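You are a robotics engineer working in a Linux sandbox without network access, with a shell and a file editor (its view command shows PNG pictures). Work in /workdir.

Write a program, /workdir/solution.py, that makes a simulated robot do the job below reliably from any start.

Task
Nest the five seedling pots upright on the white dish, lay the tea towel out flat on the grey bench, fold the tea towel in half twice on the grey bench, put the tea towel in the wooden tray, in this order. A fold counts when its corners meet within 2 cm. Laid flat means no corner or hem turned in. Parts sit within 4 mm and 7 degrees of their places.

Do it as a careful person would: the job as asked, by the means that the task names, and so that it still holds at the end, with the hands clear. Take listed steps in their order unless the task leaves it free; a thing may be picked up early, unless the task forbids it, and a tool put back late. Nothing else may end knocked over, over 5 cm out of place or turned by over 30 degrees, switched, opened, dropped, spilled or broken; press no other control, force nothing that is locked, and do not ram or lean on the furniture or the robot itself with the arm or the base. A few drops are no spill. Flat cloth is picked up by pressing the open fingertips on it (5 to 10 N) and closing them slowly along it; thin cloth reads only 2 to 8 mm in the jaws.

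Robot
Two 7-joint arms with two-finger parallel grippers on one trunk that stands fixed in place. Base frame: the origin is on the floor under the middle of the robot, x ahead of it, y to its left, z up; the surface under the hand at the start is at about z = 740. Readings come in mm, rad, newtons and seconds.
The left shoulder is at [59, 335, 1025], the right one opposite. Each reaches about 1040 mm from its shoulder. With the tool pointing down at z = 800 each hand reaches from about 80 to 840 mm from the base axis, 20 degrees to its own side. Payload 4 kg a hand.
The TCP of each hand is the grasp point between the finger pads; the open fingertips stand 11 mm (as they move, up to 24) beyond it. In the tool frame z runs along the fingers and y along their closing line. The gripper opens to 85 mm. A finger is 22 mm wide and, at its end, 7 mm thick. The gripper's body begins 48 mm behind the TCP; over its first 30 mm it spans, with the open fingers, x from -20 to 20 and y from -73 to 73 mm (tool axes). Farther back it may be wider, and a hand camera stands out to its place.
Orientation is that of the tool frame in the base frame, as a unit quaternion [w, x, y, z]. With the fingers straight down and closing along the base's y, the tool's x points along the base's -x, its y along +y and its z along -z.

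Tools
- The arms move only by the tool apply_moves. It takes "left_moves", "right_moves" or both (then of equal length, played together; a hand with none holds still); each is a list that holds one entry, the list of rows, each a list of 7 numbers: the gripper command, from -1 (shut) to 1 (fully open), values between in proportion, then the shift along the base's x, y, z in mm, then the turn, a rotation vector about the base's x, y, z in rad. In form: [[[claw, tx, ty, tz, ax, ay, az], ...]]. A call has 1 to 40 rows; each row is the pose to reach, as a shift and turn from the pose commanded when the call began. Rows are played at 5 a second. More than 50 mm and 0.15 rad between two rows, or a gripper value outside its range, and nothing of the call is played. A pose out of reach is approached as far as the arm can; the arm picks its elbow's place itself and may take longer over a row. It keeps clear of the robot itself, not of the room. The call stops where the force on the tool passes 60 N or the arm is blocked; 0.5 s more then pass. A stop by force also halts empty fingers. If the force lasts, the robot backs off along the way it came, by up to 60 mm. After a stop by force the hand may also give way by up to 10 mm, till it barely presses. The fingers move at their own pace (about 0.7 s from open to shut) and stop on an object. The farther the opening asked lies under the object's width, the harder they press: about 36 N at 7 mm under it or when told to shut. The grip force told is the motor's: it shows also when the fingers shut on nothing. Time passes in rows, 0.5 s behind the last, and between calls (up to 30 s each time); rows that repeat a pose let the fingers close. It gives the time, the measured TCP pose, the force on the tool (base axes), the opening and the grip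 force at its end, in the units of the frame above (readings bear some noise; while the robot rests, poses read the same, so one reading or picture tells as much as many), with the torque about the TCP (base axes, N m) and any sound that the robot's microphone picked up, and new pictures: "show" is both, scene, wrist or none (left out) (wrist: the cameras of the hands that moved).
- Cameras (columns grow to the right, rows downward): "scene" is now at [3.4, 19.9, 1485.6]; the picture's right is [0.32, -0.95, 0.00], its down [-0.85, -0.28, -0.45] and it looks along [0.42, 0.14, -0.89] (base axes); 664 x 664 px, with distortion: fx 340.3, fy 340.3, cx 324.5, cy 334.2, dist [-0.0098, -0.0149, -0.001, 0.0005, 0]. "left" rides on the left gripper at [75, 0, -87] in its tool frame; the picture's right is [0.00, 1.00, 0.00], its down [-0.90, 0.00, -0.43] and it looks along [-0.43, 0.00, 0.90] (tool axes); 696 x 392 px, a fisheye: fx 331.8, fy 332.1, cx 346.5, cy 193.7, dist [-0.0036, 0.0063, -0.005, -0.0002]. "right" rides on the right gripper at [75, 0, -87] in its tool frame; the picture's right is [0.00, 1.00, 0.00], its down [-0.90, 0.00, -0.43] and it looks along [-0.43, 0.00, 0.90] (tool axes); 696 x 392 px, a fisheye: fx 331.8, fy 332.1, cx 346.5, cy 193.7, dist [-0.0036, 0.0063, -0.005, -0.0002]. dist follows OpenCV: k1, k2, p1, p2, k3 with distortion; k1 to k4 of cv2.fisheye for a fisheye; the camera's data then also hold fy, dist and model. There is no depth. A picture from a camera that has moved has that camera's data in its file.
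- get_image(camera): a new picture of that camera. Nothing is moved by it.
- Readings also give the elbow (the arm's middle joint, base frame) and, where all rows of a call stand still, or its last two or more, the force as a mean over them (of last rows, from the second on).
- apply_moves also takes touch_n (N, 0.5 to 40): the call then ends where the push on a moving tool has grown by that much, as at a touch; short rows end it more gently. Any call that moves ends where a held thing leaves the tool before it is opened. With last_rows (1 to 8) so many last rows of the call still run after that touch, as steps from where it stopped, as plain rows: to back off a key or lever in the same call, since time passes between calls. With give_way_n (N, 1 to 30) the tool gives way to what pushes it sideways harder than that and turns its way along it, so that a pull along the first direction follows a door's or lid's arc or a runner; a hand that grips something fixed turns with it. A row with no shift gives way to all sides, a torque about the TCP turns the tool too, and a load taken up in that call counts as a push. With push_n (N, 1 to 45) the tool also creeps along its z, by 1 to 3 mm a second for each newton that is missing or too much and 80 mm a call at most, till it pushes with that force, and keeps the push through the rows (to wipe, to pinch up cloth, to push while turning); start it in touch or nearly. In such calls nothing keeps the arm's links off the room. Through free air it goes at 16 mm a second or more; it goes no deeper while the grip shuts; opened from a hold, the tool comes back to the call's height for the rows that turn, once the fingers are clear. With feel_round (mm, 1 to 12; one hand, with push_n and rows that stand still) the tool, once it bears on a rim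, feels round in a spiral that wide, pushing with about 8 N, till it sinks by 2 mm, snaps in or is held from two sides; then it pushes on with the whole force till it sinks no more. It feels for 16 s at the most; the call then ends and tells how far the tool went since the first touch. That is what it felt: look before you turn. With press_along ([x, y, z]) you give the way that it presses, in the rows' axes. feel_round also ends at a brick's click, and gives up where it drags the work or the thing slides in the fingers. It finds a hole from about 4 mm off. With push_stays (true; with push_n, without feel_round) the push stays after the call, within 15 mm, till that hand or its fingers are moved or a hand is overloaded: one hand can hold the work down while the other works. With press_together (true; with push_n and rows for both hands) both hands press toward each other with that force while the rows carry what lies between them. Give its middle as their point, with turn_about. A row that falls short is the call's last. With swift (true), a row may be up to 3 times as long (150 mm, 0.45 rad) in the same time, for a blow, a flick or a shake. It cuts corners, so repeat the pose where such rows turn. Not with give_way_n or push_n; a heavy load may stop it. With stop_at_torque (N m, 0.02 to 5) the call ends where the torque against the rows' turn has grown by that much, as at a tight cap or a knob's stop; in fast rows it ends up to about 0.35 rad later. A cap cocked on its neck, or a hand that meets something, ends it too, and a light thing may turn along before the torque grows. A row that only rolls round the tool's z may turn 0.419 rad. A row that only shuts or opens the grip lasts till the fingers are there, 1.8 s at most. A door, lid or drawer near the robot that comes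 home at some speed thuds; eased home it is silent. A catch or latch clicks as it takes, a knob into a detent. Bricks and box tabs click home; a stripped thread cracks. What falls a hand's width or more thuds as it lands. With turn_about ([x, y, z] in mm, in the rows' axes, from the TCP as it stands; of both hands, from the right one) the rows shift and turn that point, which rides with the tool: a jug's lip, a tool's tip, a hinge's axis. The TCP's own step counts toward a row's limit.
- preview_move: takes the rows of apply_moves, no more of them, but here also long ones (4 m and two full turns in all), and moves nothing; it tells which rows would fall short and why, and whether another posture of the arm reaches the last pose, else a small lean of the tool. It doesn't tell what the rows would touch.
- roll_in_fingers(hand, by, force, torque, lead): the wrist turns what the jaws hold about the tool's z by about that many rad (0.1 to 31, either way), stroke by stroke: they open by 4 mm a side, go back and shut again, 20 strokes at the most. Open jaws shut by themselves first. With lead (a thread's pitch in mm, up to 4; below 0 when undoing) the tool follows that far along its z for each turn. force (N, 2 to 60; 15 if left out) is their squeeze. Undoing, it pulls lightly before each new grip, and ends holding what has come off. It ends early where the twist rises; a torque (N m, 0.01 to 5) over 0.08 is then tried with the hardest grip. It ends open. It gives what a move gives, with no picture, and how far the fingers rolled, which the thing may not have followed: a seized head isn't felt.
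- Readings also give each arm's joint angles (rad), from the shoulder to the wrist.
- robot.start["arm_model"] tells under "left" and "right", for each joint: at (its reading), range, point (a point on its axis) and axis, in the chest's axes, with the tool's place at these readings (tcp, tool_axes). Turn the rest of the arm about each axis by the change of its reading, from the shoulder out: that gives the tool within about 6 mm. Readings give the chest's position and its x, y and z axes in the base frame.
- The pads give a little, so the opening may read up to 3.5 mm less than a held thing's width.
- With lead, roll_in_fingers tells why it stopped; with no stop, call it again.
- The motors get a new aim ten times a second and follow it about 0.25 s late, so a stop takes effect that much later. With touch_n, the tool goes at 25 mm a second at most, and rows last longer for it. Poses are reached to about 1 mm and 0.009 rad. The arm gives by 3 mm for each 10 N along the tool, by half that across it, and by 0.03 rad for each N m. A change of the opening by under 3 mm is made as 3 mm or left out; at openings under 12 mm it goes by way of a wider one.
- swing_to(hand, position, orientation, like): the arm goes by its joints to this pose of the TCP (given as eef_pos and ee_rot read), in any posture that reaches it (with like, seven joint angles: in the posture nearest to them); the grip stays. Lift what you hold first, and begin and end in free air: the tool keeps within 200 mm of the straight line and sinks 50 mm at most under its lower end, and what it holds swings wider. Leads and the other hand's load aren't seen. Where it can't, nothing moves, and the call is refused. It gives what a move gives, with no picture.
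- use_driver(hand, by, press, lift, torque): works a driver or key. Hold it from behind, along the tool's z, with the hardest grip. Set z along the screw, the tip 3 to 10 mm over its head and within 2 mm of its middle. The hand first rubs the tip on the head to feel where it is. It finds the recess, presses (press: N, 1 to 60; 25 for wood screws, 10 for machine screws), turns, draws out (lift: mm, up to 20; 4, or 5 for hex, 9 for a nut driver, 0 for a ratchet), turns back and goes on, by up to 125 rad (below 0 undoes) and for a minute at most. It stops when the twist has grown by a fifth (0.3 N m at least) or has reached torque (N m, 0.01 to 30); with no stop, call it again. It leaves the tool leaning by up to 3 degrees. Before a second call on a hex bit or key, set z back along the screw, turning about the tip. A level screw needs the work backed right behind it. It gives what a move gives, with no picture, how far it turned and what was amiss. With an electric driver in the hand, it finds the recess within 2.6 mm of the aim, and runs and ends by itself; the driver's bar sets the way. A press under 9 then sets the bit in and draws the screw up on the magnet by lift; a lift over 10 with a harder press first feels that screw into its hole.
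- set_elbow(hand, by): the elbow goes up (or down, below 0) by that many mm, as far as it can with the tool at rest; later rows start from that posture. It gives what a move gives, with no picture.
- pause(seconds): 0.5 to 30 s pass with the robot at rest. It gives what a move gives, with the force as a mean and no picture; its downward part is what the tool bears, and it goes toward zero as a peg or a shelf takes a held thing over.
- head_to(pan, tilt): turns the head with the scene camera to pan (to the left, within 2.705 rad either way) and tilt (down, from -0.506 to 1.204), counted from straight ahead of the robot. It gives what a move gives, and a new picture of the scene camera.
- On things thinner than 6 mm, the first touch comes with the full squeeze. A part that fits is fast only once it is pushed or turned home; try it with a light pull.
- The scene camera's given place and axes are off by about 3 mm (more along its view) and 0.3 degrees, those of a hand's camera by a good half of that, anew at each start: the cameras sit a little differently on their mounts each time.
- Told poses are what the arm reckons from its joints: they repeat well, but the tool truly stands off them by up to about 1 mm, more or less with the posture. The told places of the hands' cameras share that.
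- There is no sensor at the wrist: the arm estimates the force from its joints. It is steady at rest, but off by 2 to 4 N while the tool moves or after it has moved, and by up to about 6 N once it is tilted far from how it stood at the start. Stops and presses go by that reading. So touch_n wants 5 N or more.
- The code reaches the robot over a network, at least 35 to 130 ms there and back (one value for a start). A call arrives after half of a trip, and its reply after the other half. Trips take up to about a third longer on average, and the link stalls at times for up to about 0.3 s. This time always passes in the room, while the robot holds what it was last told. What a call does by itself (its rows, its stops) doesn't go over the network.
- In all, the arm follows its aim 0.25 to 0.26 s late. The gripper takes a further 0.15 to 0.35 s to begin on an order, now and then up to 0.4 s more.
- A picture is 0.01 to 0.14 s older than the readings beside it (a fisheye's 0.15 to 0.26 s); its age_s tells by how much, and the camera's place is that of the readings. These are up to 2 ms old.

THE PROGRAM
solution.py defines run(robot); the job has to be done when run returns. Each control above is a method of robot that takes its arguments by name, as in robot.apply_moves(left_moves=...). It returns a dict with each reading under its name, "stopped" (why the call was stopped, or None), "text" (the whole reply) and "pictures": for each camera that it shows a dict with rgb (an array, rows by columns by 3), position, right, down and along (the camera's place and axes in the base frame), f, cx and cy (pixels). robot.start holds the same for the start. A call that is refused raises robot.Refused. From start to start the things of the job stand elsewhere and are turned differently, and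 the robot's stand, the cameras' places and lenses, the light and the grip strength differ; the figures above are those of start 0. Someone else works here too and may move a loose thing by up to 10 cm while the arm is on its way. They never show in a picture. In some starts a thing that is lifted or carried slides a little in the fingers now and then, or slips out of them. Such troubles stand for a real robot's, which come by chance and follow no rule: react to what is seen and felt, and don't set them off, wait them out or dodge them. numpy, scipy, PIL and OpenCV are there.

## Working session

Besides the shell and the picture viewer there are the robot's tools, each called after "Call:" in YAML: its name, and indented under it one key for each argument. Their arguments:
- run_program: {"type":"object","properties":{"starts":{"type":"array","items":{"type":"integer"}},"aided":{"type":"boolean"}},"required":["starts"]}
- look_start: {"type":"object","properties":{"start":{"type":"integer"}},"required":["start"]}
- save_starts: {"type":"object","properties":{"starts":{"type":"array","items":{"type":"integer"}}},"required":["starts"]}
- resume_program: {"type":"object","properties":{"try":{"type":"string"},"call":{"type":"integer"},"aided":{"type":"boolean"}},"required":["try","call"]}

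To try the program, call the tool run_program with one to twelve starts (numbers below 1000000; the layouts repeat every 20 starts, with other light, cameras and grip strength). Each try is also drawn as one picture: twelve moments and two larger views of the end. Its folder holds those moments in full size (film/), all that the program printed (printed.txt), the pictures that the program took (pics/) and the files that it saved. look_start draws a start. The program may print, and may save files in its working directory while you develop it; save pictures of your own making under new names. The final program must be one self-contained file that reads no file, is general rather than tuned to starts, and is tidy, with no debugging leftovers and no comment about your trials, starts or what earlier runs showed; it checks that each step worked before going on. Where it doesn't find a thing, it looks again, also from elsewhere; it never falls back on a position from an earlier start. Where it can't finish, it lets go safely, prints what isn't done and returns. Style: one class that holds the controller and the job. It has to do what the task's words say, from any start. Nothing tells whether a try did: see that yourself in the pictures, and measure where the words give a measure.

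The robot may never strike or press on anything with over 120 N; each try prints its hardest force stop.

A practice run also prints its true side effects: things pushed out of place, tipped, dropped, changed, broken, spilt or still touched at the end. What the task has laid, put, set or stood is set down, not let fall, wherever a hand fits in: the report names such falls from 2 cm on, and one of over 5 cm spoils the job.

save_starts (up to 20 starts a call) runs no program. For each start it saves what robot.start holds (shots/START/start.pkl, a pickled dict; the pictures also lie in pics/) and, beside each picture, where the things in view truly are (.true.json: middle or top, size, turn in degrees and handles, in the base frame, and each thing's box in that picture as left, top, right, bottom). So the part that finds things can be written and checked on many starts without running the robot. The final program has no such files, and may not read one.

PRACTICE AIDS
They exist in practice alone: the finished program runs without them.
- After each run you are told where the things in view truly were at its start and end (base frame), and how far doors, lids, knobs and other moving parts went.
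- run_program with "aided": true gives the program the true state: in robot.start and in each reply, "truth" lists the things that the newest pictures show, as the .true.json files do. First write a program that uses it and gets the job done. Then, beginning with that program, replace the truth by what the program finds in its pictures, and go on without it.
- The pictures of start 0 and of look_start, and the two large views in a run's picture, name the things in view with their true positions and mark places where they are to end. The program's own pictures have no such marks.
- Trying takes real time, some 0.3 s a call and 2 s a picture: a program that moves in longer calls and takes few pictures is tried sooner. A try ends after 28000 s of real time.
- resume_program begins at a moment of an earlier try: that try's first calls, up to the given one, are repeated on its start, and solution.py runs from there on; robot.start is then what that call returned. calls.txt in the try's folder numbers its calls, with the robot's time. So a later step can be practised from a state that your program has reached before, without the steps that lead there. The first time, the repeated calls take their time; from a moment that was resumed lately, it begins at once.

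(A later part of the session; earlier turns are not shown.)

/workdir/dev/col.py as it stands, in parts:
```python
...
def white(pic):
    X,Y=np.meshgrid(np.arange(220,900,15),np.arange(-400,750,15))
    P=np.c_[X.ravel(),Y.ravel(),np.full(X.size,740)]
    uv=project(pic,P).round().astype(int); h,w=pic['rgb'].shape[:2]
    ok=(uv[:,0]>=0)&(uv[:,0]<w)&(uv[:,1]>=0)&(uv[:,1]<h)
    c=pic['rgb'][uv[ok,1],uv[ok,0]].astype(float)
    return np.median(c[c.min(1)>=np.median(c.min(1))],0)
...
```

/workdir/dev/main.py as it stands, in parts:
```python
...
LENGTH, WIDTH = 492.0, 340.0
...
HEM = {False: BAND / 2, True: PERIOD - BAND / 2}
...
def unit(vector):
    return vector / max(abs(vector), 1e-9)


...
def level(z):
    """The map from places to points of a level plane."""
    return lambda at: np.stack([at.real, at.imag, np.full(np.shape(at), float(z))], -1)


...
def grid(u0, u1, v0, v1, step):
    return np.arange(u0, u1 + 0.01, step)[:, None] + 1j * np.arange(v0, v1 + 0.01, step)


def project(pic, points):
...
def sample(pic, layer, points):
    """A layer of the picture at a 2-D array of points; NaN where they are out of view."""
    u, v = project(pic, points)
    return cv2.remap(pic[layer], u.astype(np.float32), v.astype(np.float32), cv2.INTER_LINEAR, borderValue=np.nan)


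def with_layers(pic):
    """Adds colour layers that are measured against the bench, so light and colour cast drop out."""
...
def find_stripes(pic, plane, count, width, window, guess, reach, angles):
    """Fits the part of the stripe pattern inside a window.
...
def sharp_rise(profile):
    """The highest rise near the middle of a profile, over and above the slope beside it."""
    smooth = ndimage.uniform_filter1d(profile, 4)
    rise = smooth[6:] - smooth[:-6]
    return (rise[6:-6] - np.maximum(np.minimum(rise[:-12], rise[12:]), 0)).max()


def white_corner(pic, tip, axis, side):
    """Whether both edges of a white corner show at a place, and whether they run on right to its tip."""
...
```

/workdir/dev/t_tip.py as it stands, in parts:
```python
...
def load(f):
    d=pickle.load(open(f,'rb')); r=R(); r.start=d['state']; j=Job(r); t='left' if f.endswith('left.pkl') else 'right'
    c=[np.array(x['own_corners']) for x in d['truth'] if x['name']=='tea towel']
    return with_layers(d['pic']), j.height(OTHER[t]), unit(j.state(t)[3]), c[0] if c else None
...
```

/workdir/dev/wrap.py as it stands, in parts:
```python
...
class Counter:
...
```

View /tmp/a.png

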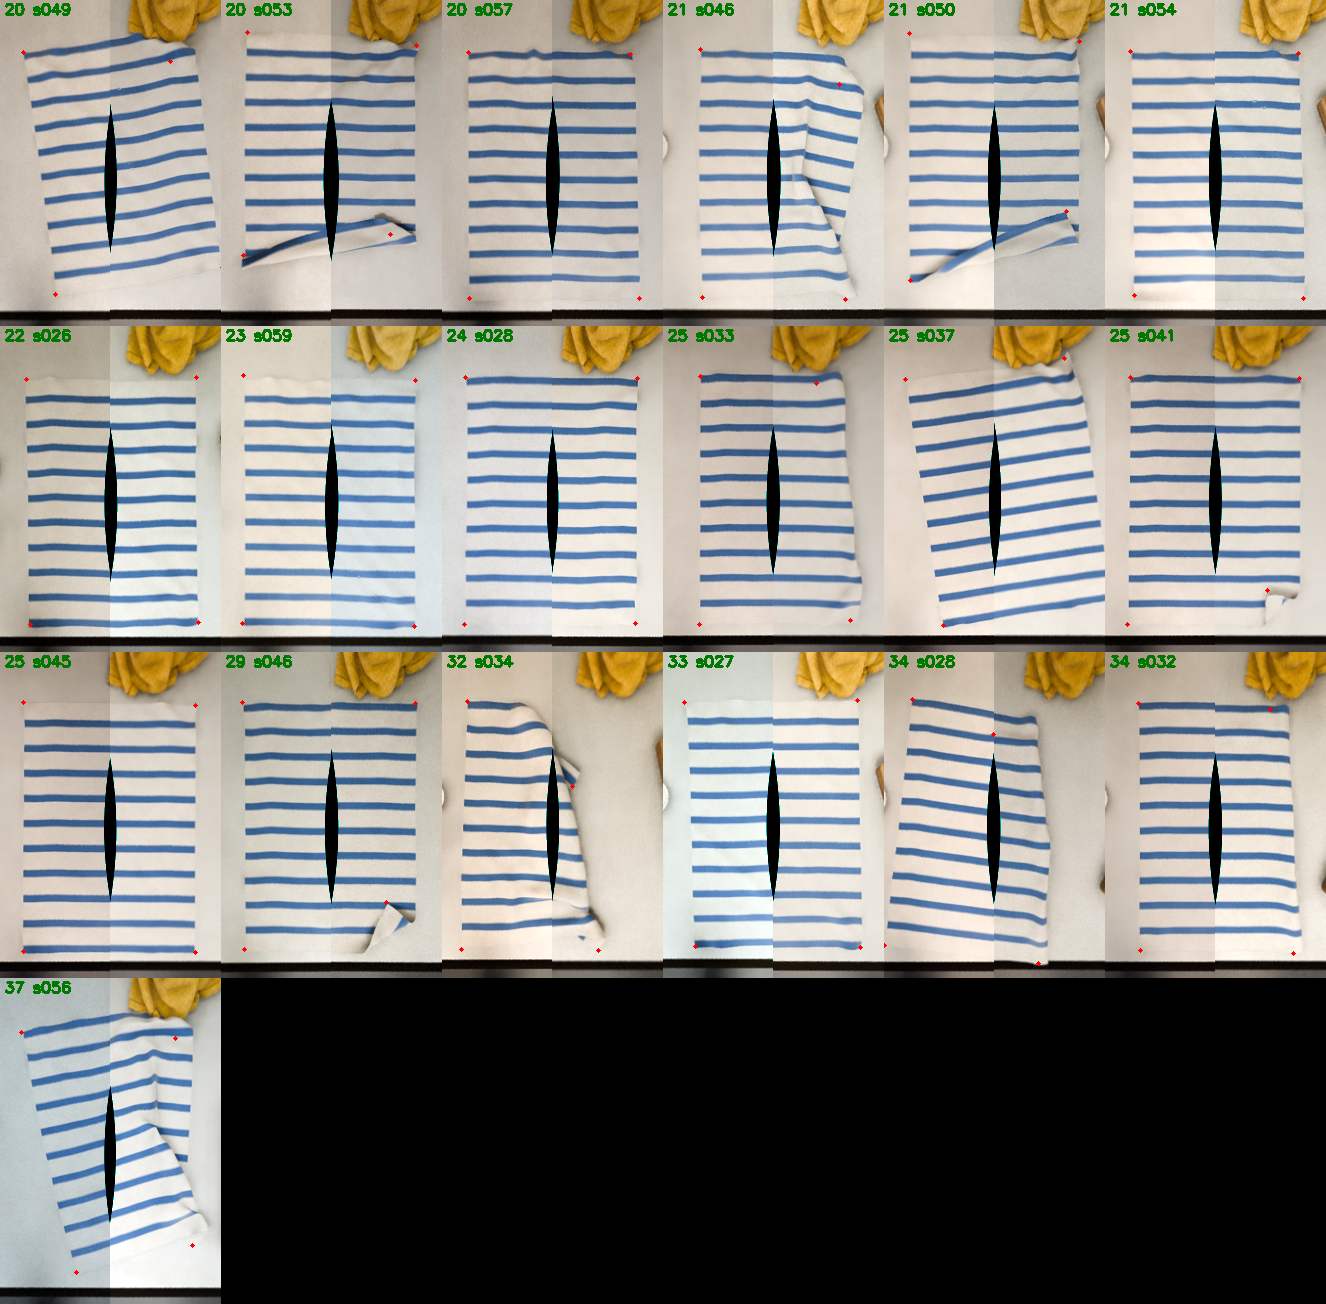

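```bash
cd /workdir; for s in 24 29 32 34 37; do echo "--- $s"; grep -n -B16 -m1 -E "let_go.*slipped" runs/020_start$s/log.txt | grep -v find_stripes | cut -c1-170; done
```

```text
--- 24
134-    s029_view_sides_847_right [[696, 20, 741], [206, 24, 741], [204, 366, 741], [698, 364, 741]] open 1.0
136-      find_corner -> (732.2+366.3j, <-176.8, True, True)
138-      find_corner -> (694.1+19.9j, <176.6, False, True)
140-      find_corner -> (204.2+363.6j, <0.7, True, True)
142-      find_corner -> (202.0+25.3j, <-0.1, True, True)
143-== pinch_hem({1: {'left': Corner(at=np.complex128(73 after call 106
144-202s/621 pinch_hem_883 | l 713.7+336.8j z747.1 F[-1.3, 0.9, -1.4] gap 44.9 gf 0 | r 675.4+48.2j z746.0 F[-0.4, 2.1, -1.1] gap 45.1 gf 0 
145-203s/624 bear_down_660 | l 714.5+336.8j z739.9 F[-0.7, -0.6, 4.3] gap 45.1 gf 1 | r 676.9+50.2j z741.7 F[-1.6, -1.0, 6.8] gap 46.0 gf 1 
146-204s/627 bear_down_660 | l 714.8+336.9j z739.7 F[-2.1, -0.6, 8.6] gap 45.5 gf 2 | r 677.1+50.5j z741.6 F[-1.9, -1.5, 8.3] gap 46.0 gf 1 
147-210s/641 pinch_hem_883 | l 715.8+336.2j z741.9 F[-3.4, -1.1, 8.7] gap 0.0 gf 15 | r 678.0+52.1j z743.8 F[-1.9, -0.3, 9.2] gap 3.3 gf 7 
148-== spread(False) after call 110
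149-211s/645 hang_816 | l 713.7+337.1j z822.7 F[0.0, 0.6, -1.7] gap 0.0 gf 13 MISS 9 | r 675.3+51.0j z824.8 F[0.7, 1.0, -0.6] gap 2.9 gf 6 MISS 9 
150:== let_go <run_path>.Trouble: the towel slipped out
--- 29
201-    s047_view_sides_847_right [[697, 8, 745], [299, 66, 742], [205, 350, 741], [700, 353, 741]] open 0.98
203-      find_corner -> (731.4+354.4j, <-177.0, True, True)
205-      find_corner -> (695.6+5.3j, <178.2, False, True)
207-      find_corner -> (202.2+347.0j, <1.1, True, True)
209-      find_corner -> (237.5+88.4j, <-1.2, False, True)
210-== pinch_hem({1: {'left': Corner(at=np.complex128(73 after call 164
211-267s/822 pinch_hem_883 | l 712.3+325.3j z748.2 F[0.0, 0.4, 0.3] gap 44.8 gf 0 | r 676.2+34.1j z747.2 F[2.6, 1.6, 1.3] gap 44.8 gf 0 
212-268s/824 bear_down_660 | l 713.0+326.1j z739.7 F[-0.7, 0.5, 3.7] gap 45.1 gf 1 | r 676.7+35.7j z740.8 F[-2.2, 1.3, 4.8] gap 44.8 gf 1 
213-270s/827 bear_down_660 | l 713.3+326.1j z739.5 F[-1.1, 0.6, 8.4] gap 45.4 gf 2 | r 677.2+36.0j z740.6 F[-1.4, -0.4, 8.0] gap 45.1 gf 2 
214-271s/834 pinch_hem_883 | l 714.4+325.5j z741.6 F[-2.3, 0.8, 9.1] gap 0.0 gf 17 | r 678.5+38.3j z743.1 F[1.3, 2.6, 9.2] gap 2.6 gf 21 
215-== spread(False) after call 168
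216-TROUBLE hang_816 what the hand held slipped out stopped in row 3 (left hand): the held thing left the tool; the commanded pose is now the measured one
217:== let_go <run_path>.Trouble: what the hand held slipped out
--- 32
161-      find_corner -> (702.0+392.3j, <178.1, False, True)
164-      find_corner -> (209.1+403.9j, <0.1, True, True)
166-      find_corner -> (328.8+156.2j, <-8.9, False, True)
167-== pinch_hem({-1: {'left': Corner(at=np.complex128(2 after call 131
168-242s/727 pinch_hem_883 | l 228.6+375.8j z746.5 F[-0.4, -1.1, 1.1] gap 45.4 gf 0 | r 353.5+181.3j z746.7 F[-1.0, -0.1, 0.8] gap 44.6 gf 0 
169-243s/730 bear_down_660 | l 229.3+373.2j z743.1 F[-0.9, 2.4, 8.7] gap 45.7 gf 0 | r 353.7+181.6j z740.0 F[0.4, -1.1, 3.7] gap 44.6 gf 0 
170-244s/732 bear_down_660 | l 229.3+373.1j z743.1 F[-0.6, 2.2, 8.8] gap 45.7 gf 1 | r 353.8+181.6j z739.6 F[-0.6, -1.8, 8.7] gap 44.6 gf 0 
171-250s/746 pinch_hem_883 | l 229.0+372.4j z745.1 F[-0.9, -0.6, 10.0] gap 4.3 gf 7 | r 355.3+182.8j z743.0 F[2.7, -0.4, 9.0] gap 3.2 gf 26 
172-== spread(False) after call 135
173-251s/752 hang_816 | l 228.8+372.7j z832.1 F[-0.5, -1.4, 1.2] gap 2.9 gf 2 | r 353.0+181.1j z827.8 F[1.1, 0.4, -0.7] gap 3.2 gf 26 
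174-255s/770 hang_817 | l 540.0+346.9j z1290.6 F[2.1, -4.8, 0.6] gap 2.9 gf 3 | r 540.5+98.0j z1289.8 F[-0.3, 1.7, -0.3] gap 2.9 gf 26 
175-TROUBLE hang_819 what the hand held slipped out stopped in row 7 (left hand): the held thing left the tool; the commanded pose is now the measured one
176:== let_go <run_path>.Trouble: what the hand held slipped out
--- 34
182-      find_corner -> (698.6+333.2j, <-178.3, False, True)
184-      find_corner -> (691.7+32.1j, <177.8, False, True)
186-      find_corner -> (201.0+331.1j, <0.8, True, True)
188-      find_corner -> (231.2+18.9j, <-8.0, False, True)
189-== pinch_hem({1: {'left': Corner(at=np.complex128(69 after call 137
190-272s/785 pinch_hem_883 | l 679.2+304.4j z746.8 F[-0.9, 0.3, 0.0] gap 45.6 gf 0 | r 672.9+60.8j z746.2 F[-1.7, -1.2, -0.1] gap 45.6 gf 0 
191-273s/790 bear_down_660 | l 680.5+304.3j z738.9 F[-0.2, -1.0, 5.5] gap 46.0 gf 1 | r 673.6+62.3j z740.5 F[-1.0, -1.8, 4.4] gap 45.6 gf 1 
192-274s/794 bear_down_660 | l 680.7+304.3j z738.8 F[-0.4, -0.7, 7.9] gap 46.4 gf 1 | r 673.9+63.9j z740.4 F[-1.8, -1.9, 8.3] gap 46.4 gf 2 
193-280s/815 pinch_hem_883 | l 681.8+303.7j z741.4 F[-0.8, 0.0, 9.1] gap 2.9 gf 8 | r 674.7+64.8j z743.7 F[-1.7, -1.3, 9.6] gap 10.8 gf 20 
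194-== spread(False) after call 141
195-281s/819 hang_816 | l 679.7+304.4j z825.0 F[0.2, 0.7, 1.2] gap 2.9 gf 8 | r 672.8+63.5j z827.2 F[-0.5, 0.4, -0.2] gap 4.3 gf 5 
196-285s/832 hang_817 | l 538.2+303.2j z1289.3 F[0.2, -3.6, -0.2] gap 2.9 gf 8 | r 539.3+55.0j z1289.1 F[-1.7, 2.4, 0.1] gap 4.3 gf 6 
197-TROUBLE hang_819 what the hand held slipped out stopped in row 11 (right hand): the held thing left the tool; the commanded pose is now the measured one
198:== let_go <run_path>.Trouble: what the hand held slipped out
--- 37
254-    s057_view_sides_847_right [[692, 387, 741], [211, 278, 746], [266, 45, 741], [680, 79, 741]] open 0.84
256-      find_corner -> (730.5+392.2j, <-169.6, True, True)
258-      find_corner -> (697.1+43.1j, <177.0, False, True)
260-      find_corner -> (208.2+277.4j, <15.7, True, True)
262-      find_corner -> (306.8+79.5j, <14.8, False, True)
263-== pinch_hem({1: {'left': Corner(at=np.complex128(73 after call 208
264-391s/1159 pinch_hem_883 | l 717.2+360.8j z747.9 F[0.1, 2.1, 0.9] gap 45.1 gf 0 | r 678.3+72.0j z747.0 F[1.2, 1.3, -0.4] gap 44.8 gf 0 
265-392s/1163 bear_down_660 | l 717.4+360.9j z739.7 F[1.2, 2.0, 1.6] gap 45.1 gf 0 | r 681.1+74.7j z742.0 F[1.8, -0.2, 4.5] gap 45.6 gf 1 
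266-394s/1167 bear_down_660 | l 718.1+360.8j z739.0 F[0.2, 2.2, 7.3] gap 45.1 gf 2 | r 682.3+75.4j z741.7 F[-0.2, -1.4, 8.7] gap 45.9 gf 2 
267-399s/1184 pinch_hem_883 | l 718.1+360.0j z741.0 F[-1.5, 0.9, 8.9] gap 0.0 gf 29 | r 682.9+77.3j z744.6 F[1.2, 0.0, 9.6] gap 4.5 gf 6 
268-== spread(False) after call 212
269-400s/1191 hang_816 | l 716.5+360.8j z822.8 F[0.7, 0.7, 0.6] gap 0.0 gf 28 MISS 8 | r 678.0+74.7j z824.5 F[1.8, 0.7, -2.2] gap 3.9 gf 4 MISS 12 
270:== let_go <run_path>.Trouble: the towel slipped out
```

```bash
cd /workdir; cat > dev/t_white.py <<'EOF'
"""Collects corner crops with truth, for judging the white/blue test."""
import sys,glob,pickle,os; sys.path.insert(0,'dev')
import numpy as np, cv2
from main import *
from multiprocessing import Pool
def one(f):
    d=pickle.load(open(f,'rb')); t=[t for t in d['truth'] if t['name']=='tea towel']
    if not t: return []
    c=np.array(t[0]['own_corners']); cc=c[:,0]+1j*c[:,1]
    pic=with_layers(d['pic']); hand='left' if f.endswith('left.pkl') else 'right'; out=[]
    for k in range(4):
        mate={0:3,3:0,1:2,2:1}[k]; opp={0:1,1:0,3:2,2:3}[k]
        if (cc[k].imag>cc[mate].imag)!=(hand=='left') or c[k,2]>750: continue
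        if abs(abs(cc[k]-cc[opp])-492)>25 or abs(abs(cc[k]-cc[mate])-344)>20: continue
        ax=unit(cc[opp]-cc[k]); side=int(np.sign(((cc[mate]-cc[k])/ax).imag)); white=k in(1,2)
        u,v=project(pic,level(742)(np.array([cc[k]-50*ax])))
        if not(10<u[0]<686 and 10<v[0]<382): continue
        window = (-51, 60, *sorted((-30 * side, 70 * side)))
        end,axis,q=find_stripes(pic,level(742),2,side*WIDTH,window,cc[k]+ax*(HEM[white]+5+20j*side),15,np.angle(ax)+np.arange(-2,3)*.06)
        if q<0.7: continue
        tip=end-axis*HEM[True]; cells=grid(-25,110,-25,100,1.0); P=level(742)(tip+axis*(cells.real+1j*side*cells.imag))
        out.append(dict(f=f,k=k,white=white,tip=tip,got=tuple(map(bool,white_corner(pic,tip,axis,side))),err=(cc[k]-tip)/axis,
            **{l:sample(pic,l,P) for l in('light','red','yellow','blue','colour')}))
    return out
if __name__=='__main__':
    fs=sorted(f for f in glob.glob('runs/0*/s*_view_sides_*.pkl'))
    with Pool(8) as p: R=sum(p.map(one,fs),[])
    pickle.dump(R,open('/tmp/white.pkl','wb'))
    from collections import Counter
    print(len(fs),Counter((r['white'],r['got']) for r in R))
    for r in R:
        if r['white']!=r['got'][0] or r['white'] and not r['got'][1]: print(r['f'],r['k'],r['white'],r['got'],np.round(r['tip']),np.round(r['err']))
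EOF
nproc; python dev/t_white.py
```

```text
2
512 Counter({(True, (True, True)): 166, (False, (False, False)): 107, (False, (False, True)): 34, (False, (True, True)): 4, (True, (False, False)): 3, (True, (False, True)): 2})
runs/016_start12/s069_view_sides_795_right.pkl 1 True (False, True) (196+51j) (3+2j)
runs/016_start15/s088_view_sides_795_left.pkl 3 False (True, True) (679+390j) (10+22j)
runs/016_start3/s056_view_sides_795_right.pkl 1 True (False, False) (195+39j) (2+4j)
runs/016_start3/s070_view_sides_795_right.pkl 1 True (False, True) (194+36j) (24-3j)
runs/017_start19/s026_view_sides_815_left.pkl 2 True (False, False) (147+363j) (-3-9j)
runs/017_start4/s056_view_sides_815_right.pkl 1 True (False, False) (206+9j) (7+12j)
runs/018_start11/s072_view_sides_827_left.pkl 3 False (True, True) (145+345j) (36+4j)
runs/020_start24/s028_view_sides_847_left.pkl 3 False (True, True) (732+366j) (34+0j)
runs/020_start29/s046_view_sides_847_left.pkl 3 False (True, True) (731+355j) (31-0j)
```

```bash
cd /workdir; cat > /tmp/v.py <<'EOF'
import pickle,sys; sys.path.insert(0,'dev')
import numpy as np, cv2
from main import *
R=pickle.load(open('/tmp/white.pkl','rb'))
bad=[r for r in R if r['white']!=r['got'][0]]
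good=[r for r in R if r['white'] and r['got'][0] and '020_' in r['f']][:7]
ims=[]
for r in bad+good:
    c=r['light']+2*r['red']+r['yellow']; m=np.nanmedian(c[:55])
    a=np.clip(np.nan_to_num((c-m)/0.25*128+128),0,255).astype(np.uint8)
    im=np.vstack([cv2.cvtColor(a,cv2.COLOR_GRAY2BGR),np.nan_to_num(r['colour']).clip(0,255).astype(np.uint8)[:,:,::-1]])
    im=cv2.resize(im,None,fx=1.5,fy=1.5); cv2.putText(im,r['f'][5:22]+str(r['white'])[0],(2,12),0,0.4,(0,0,255),1); ims.append(im)
while len(ims)%8: ims.append(ims[0]*0)
cv2.imwrite('/tmp/a.png',np.vstack([np.hstack(ims[i:i+8]) for i in range(0,len(ims),8)]))
EOF
python /tmp/v.py
```

```text
(no output)
```

View /tmp/a.png

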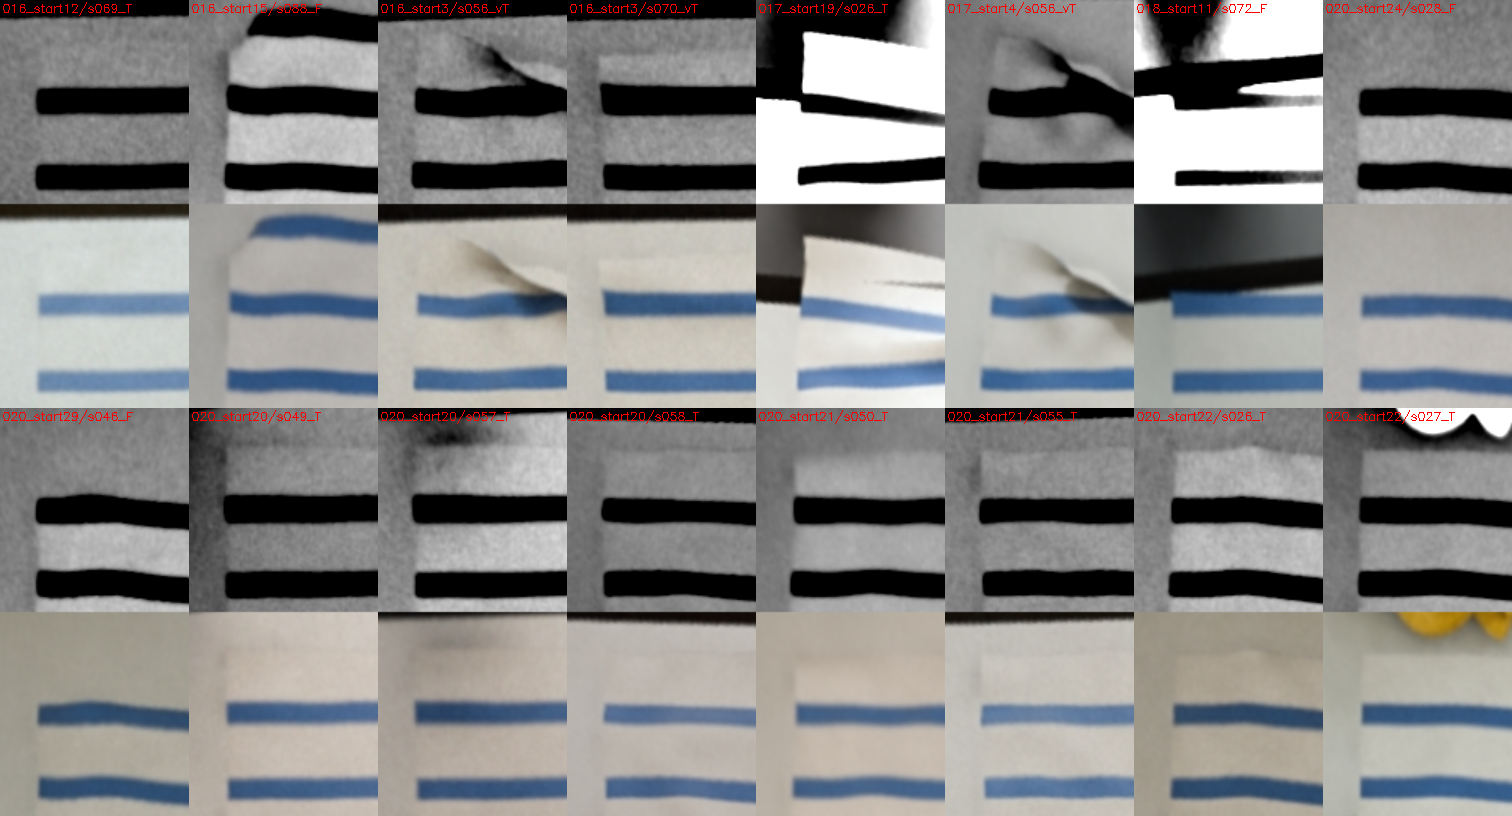

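```bash
cd /workdir; cat > /tmp/v.py <<'EOF'
import pickle,sys; sys.path.insert(0,'dev')
import numpy as np, cv2
from main import *
R=pickle.load(open('/tmp/white.pkl','rb'))
rows=[]
for r in R:
    c=(r['light']+2*r['red']+r['yellow'])[11:,11:92]
    e=sharp_rise(c[18:43,:29].mean(0)),sharp_rise(c[:29,22:].mean(1)); ref=sharp_rise(c[69:94,:29].mean(0))
    rows.append((r['white'],*e,ref,r['f'][5:24]))
for w in (False,True):
    A=[x for x in rows if x[0]==w and np.isfinite(x[1:4]).all()]
    print(w,len(A),'ref pct',np.percentile([x[3] for x in A],[2,10,50,90]).round(3))
    A.sort(key=lambda x:min(x[1]/max(.01,.3*x[3]),x[2]/max(.01,.2*x[3])),reverse=not w)
    for x in A[:14]: print('  ',np.round(x[1:4],3),x[4])
EOF
python /tmp/v.py
```

```text
False 145 ref pct [0.023 0.032 0.056 0.092]
   [0.095 0.093 0.04 ] 018_start8/s032_vie
   [0.216 0.097 0.076] 017_start11/s039_vi
   [0.095 0.092 0.062] 020_start25/s037_vi
   [0.044 0.1   0.033] 018_start8/s034_vie
   [0.042 0.17  0.02 ] 017_start12/s030_vi
   [0.098 0.042 0.042] 016_start12/s069_vi
   [0.12  1.373 0.13 ] 016_start15/s088_vi
   [0.028 0.19  0.015] 018_start12/s028_vi
   [0.024 0.197 0.007] 019_start12/s034_vi
   [0.159 0.035 0.075] 016_start12/s062_vi
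   [0.031 0.04  0.053] 016_start2/s040_vie
   [0.091 0.187 0.157] 019_start13/s043_vi
   [0.038 0.064 0.072] 018_start15/s056_vi
   [0.083 0.017 0.032] 014_start14/s043_vi
True 171 ref pct [0.023 0.035 0.052 0.08 ]
   [ 0.017 -0.017  0.052] 017_start4/s056_vie
   [ 0.051 -0.003  0.036] 016_start3/s070_vie
   [ 0.037 -0.002  0.038] 016_start3/s056_vie
   [0.024 0.009 0.018] 016_start12/s069_vi
   [0.023 0.032 0.062] 017_start11/s039_vi
   [0.027 0.065 0.07 ] 016_start0/s052_vie
   [0.044 0.013 0.04 ] 016_start3/s058_vie
   [0.024 0.015 0.02 ] 016_start12/s062_vi
   [0.027 0.017 0.024] 016_start12/s076_vi
   [0.03  0.035 0.058] 016_start13/s070_vi
   [0.051 0.077 0.096] 016_start4/s046_vie
   [0.058 0.061 0.105] 018_start15/s055_vi
   [0.019 0.023 0.021] 019_start19/s048_vi
   [0.03  0.066 0.053] 016_start15/s088_vi
```

```bash
cd /workdir; cat dev/x4.py | head -90; grep -hE "^(EXP2|RES2|RES1|EXP1|EXP3|RES3)" runs/016_start*/log.txt | cut -c1-200
```

```text
    def corners(self):
        return self.own[:, 0] + 1j * self.own[:, 1]

    def resumed(self, name, args):
        self.park("right")
        middle, white = args
        corner, axis = self.view_fold("left", middle, 1, BENCH + 4, WIDTH, white)
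        hem = corner + axis * 1j * WIDTH / 2
        for gap, push, rows, inset, off in [(60, 9, 1, 22, 0), (60, 9, 14, 22, 0), (80, 9, 1, 22, 0), (80, 9, 19, 22, 0),
                                            (80, 5, 19, 22, 0), (80, 16, 19, 22, 0), (60, 9, 14, 8, 0), (60, 9, 14, 22, 8)]:
            at = hem + axis * (-inset + 1j * off)
            self.press({"left": (at, np.angle(axis), 0)}, gap, push, layers=2)
            self.look("left")
            c0 = self.corners()
            self.move({"left": [pose(gap=g) for g in np.linspace(gap, 0, rows + 1)[1:]]}, push_n=push, hold=3 * (rows > 1))
            self.look("left")
            c1 = self.corners()
            log("EXP", gap, push, rows, inset, off, "gap", self.opening("left"), "moved", rnd(np.round(c1 - c0)),
                "gather", rnd([abs(c0[a] - c0[b]) - abs(c1[a] - c1[b]) for a, b in ((0, 3), (1, 2))]))
            self.move({"left": [pose(gap=g) for g in np.linspace(0, min(gap + 5, 85), 5)[1:]]}, push_n=6, hold=3)
            self.travel({"left": [pose(z=790)]})
EXP2 0 (1, 75, 6, 8) gaps 4.1 3.5 width top, bottom (343.0, 328.0) gather (64.9, 29.6) moved (19.0, 37.0, -28.0, -11.0)
EXP2 1 (1, 60, 6, 6) gaps 8.7 3.5 width top, bottom (326.0, 345.1) gather (46.0, 43.9) moved (23.0, 24.0, -22.0, -21.0)
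EXP2 2 (0, 60, 9, 6) gaps 9.3 10.4 width top, bottom (322.0, 343.1) gather (37.8, 38.6) moved (18.0, 18.0, -20.0, -21.0)
EXP2 0 (1, 75, 6, 8) gaps 10.5 8.1 width top, bottom (346.0, 342.0) gather (77.9, 53.9) moved (-28.0, -30.0, 48.0, 26.0)
EXP2 1 (1, 75, 11, 8) gaps 4.3 3.7 width top, bottom (313.4, 334.0) gather (62.8, 60.9) moved (-28.0, -31.0, 32.0, 33.0)
EXP2 2 (1, 75, 6, 8) gaps 4.0 3.1 width top, bottom (308.3, 331.0) gather (55.6, 54.0) moved (-24.0, -28.0, 28.0, 30.0)
EXP2 0 (0, 75, 6, 8) gaps 4.9 4.5 width top, bottom (345.0, 341.0) gather (88.9, 84.8) moved (-52.0, -52.0, 37.0, 33.0)
EXP2 1 (0, 60, 9, 6) gaps 11.9 4.5 width top, bottom (302.1, 301.2) gather (9.13, 7.16) moved (12.0, 10.0, 19.0, 19.0)
EXP2 2 (0, 75, 6, 8) gaps 3.8 10.1 width top, bottom (323.0, 324.0) gather (49.0, 40.8) moved (-13.0, -23.0, 26.0, 28.0)
EXP2 0 (0, 60, 9, 6) gaps 11.9 2.3 width top, bottom (344.0, 345.0) gather (49.9, 45.9) moved (23.0, 23.0, -27.0, -23.0)
EXP2 1 (0, 75, 6, 8) gaps 12.5 4.1 width top, bottom (335.0, 341.0) gather (55.0, 55.0) moved (28.0, 28.0, -27.0, -27.0)
EXP2 2 (0, 60, 9, 6) gaps 11.9 9.9 width top, bottom (307.0, 314.0) gather (19.0, 20.0) moved (-1.00, -2.00, -21.0, -21.0)
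EXP2 0 (0, 75, 6, 8) gaps 12.1 3.6 width top, bottom (346.0, 344.0) gather (59.0, 55.0) moved (27.0, 28.0, -31.0, -28.0)
EXP2 1 (1, 75, 11, 8) gaps 4.1 4.1 width top, bottom (336.0, 339.1) gather (59.9, 54.9) moved (26.0, 26.0, -34.0, -29.0)
EXP2 2 (1, 75, 6, 1) gaps 4.8 4.4 width top, bottom (331.2, 339.1) gather (57.8, 54.9) moved (26.0, 26.0, -32.0, -29.0)
```

```bash
cd /workdir; cat dev/ortho.py; for d in runs/020_start*; do awk -v d=$d '/== pinch_peak/{n=0; p=1} p&&/view_peaks.*_left /{n++; if(n==1) f=$1} p&&/== spread/{print d"/"f".pkl OK",n; p=0} p&&/== let_go/{print d"/"f".pkl BAD",n; p=0}' $d/log.txt; done | tee /tmp/peaks.txt; python dev/ortho.py /tmp/a.png 5 200 680 -160 520 2.0 $(grep BAD /tmp/peaks.txt | cut -d' ' -f1) $(grep OK /tmp/peaks.txt | cut -d' ' -f1)
```

```text
"""ortho.py out cols x0 x1 y0 y1 px files... : top view (x up, y left) with true corners"""
import sys,pickle,os; sys.path.insert(0,'dev')
import numpy as np, cv2
from main import *
out,cols=sys.argv[1],int(sys.argv[2]); x0,x1,y0,y1,px=map(float,sys.argv[3:8])
ims=[]
for f in sys.argv[8:]:
    d=pickle.load(open(f,'rb')); pic=dict(d['pic']); pic['c']=pic['rgb'].astype(np.float32)
    cells=grid(x0,x1,y0,y1,px)[::-1,::-1]
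    im=np.nan_to_num(sample(pic,'c',level(742)(cells))).astype(np.uint8)[:,:,::-1].copy()
    for t in d['truth']:
        if t['name']=='tea towel':
            for k,c in enumerate(t['own_corners']):
                p=(int((y1-c[1])/px),int((x1-c[0])/px)); cv2.circle(im,p,3,(0,0,255),-1); cv2.putText(im,f"{k}:{c[2]:.0f}",(p[0]+4,p[1]-4),0,0.4,(0,0,200),1)
    cv2.putText(im,'/'.join(f.split('/')[-2:])[4:-4],(4,14),0,0.42,(0,160,0),1); ims.append(im)
while len(ims)%cols: ims.append(ims[0]*0)
cv2.imwrite(out,np.vstack([np.hstack(ims[i:i+cols]) for i in range(0,len(ims),cols)]))
runs/020_start20/s024_view_peaks_781_left.pkl BAD 2
runs/020_start20/s046_view_peaks_781_left.pkl OK 1
runs/020_start21/s024_view_peaks_781_left.pkl BAD 2
runs/020_start21/s042_view_peaks_781_left.pkl OK 2
runs/020_start22/s023_view_peaks_781_left.pkl OK 1
runs/020_start23/s037_view_peaks_781_left.pkl BAD 2
runs/020_start23/s056_view_peaks_781_left.pkl OK 1
runs/020_start24/s024_view_peaks_781_left.pkl OK 2
runs/020_start24/s050_view_peaks_781_left.pkl BAD 2
runs/020_start25/s029_view_peaks_781_left.pkl OK 2
runs/020_start29/s043_view_peaks_781_left.pkl OK 1
runs/020_start30/s036_view_peaks_781_left.pkl BAD 2
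runs/020_start30/s055_view_peaks_781_left.pkl BAD 2
runs/020_start32/s030_view_peaks_781_left.pkl OK 2
runs/020_start33/s024_view_peaks_781_left.pkl OK 1
runs/020_start34/s024_view_peaks_781_left.pkl OK 2
runs/020_start37/s029_view_peaks_781_left.pkl BAD 2
runs/020_start37/s053_view_peaks_781_left.pkl OK 1
```

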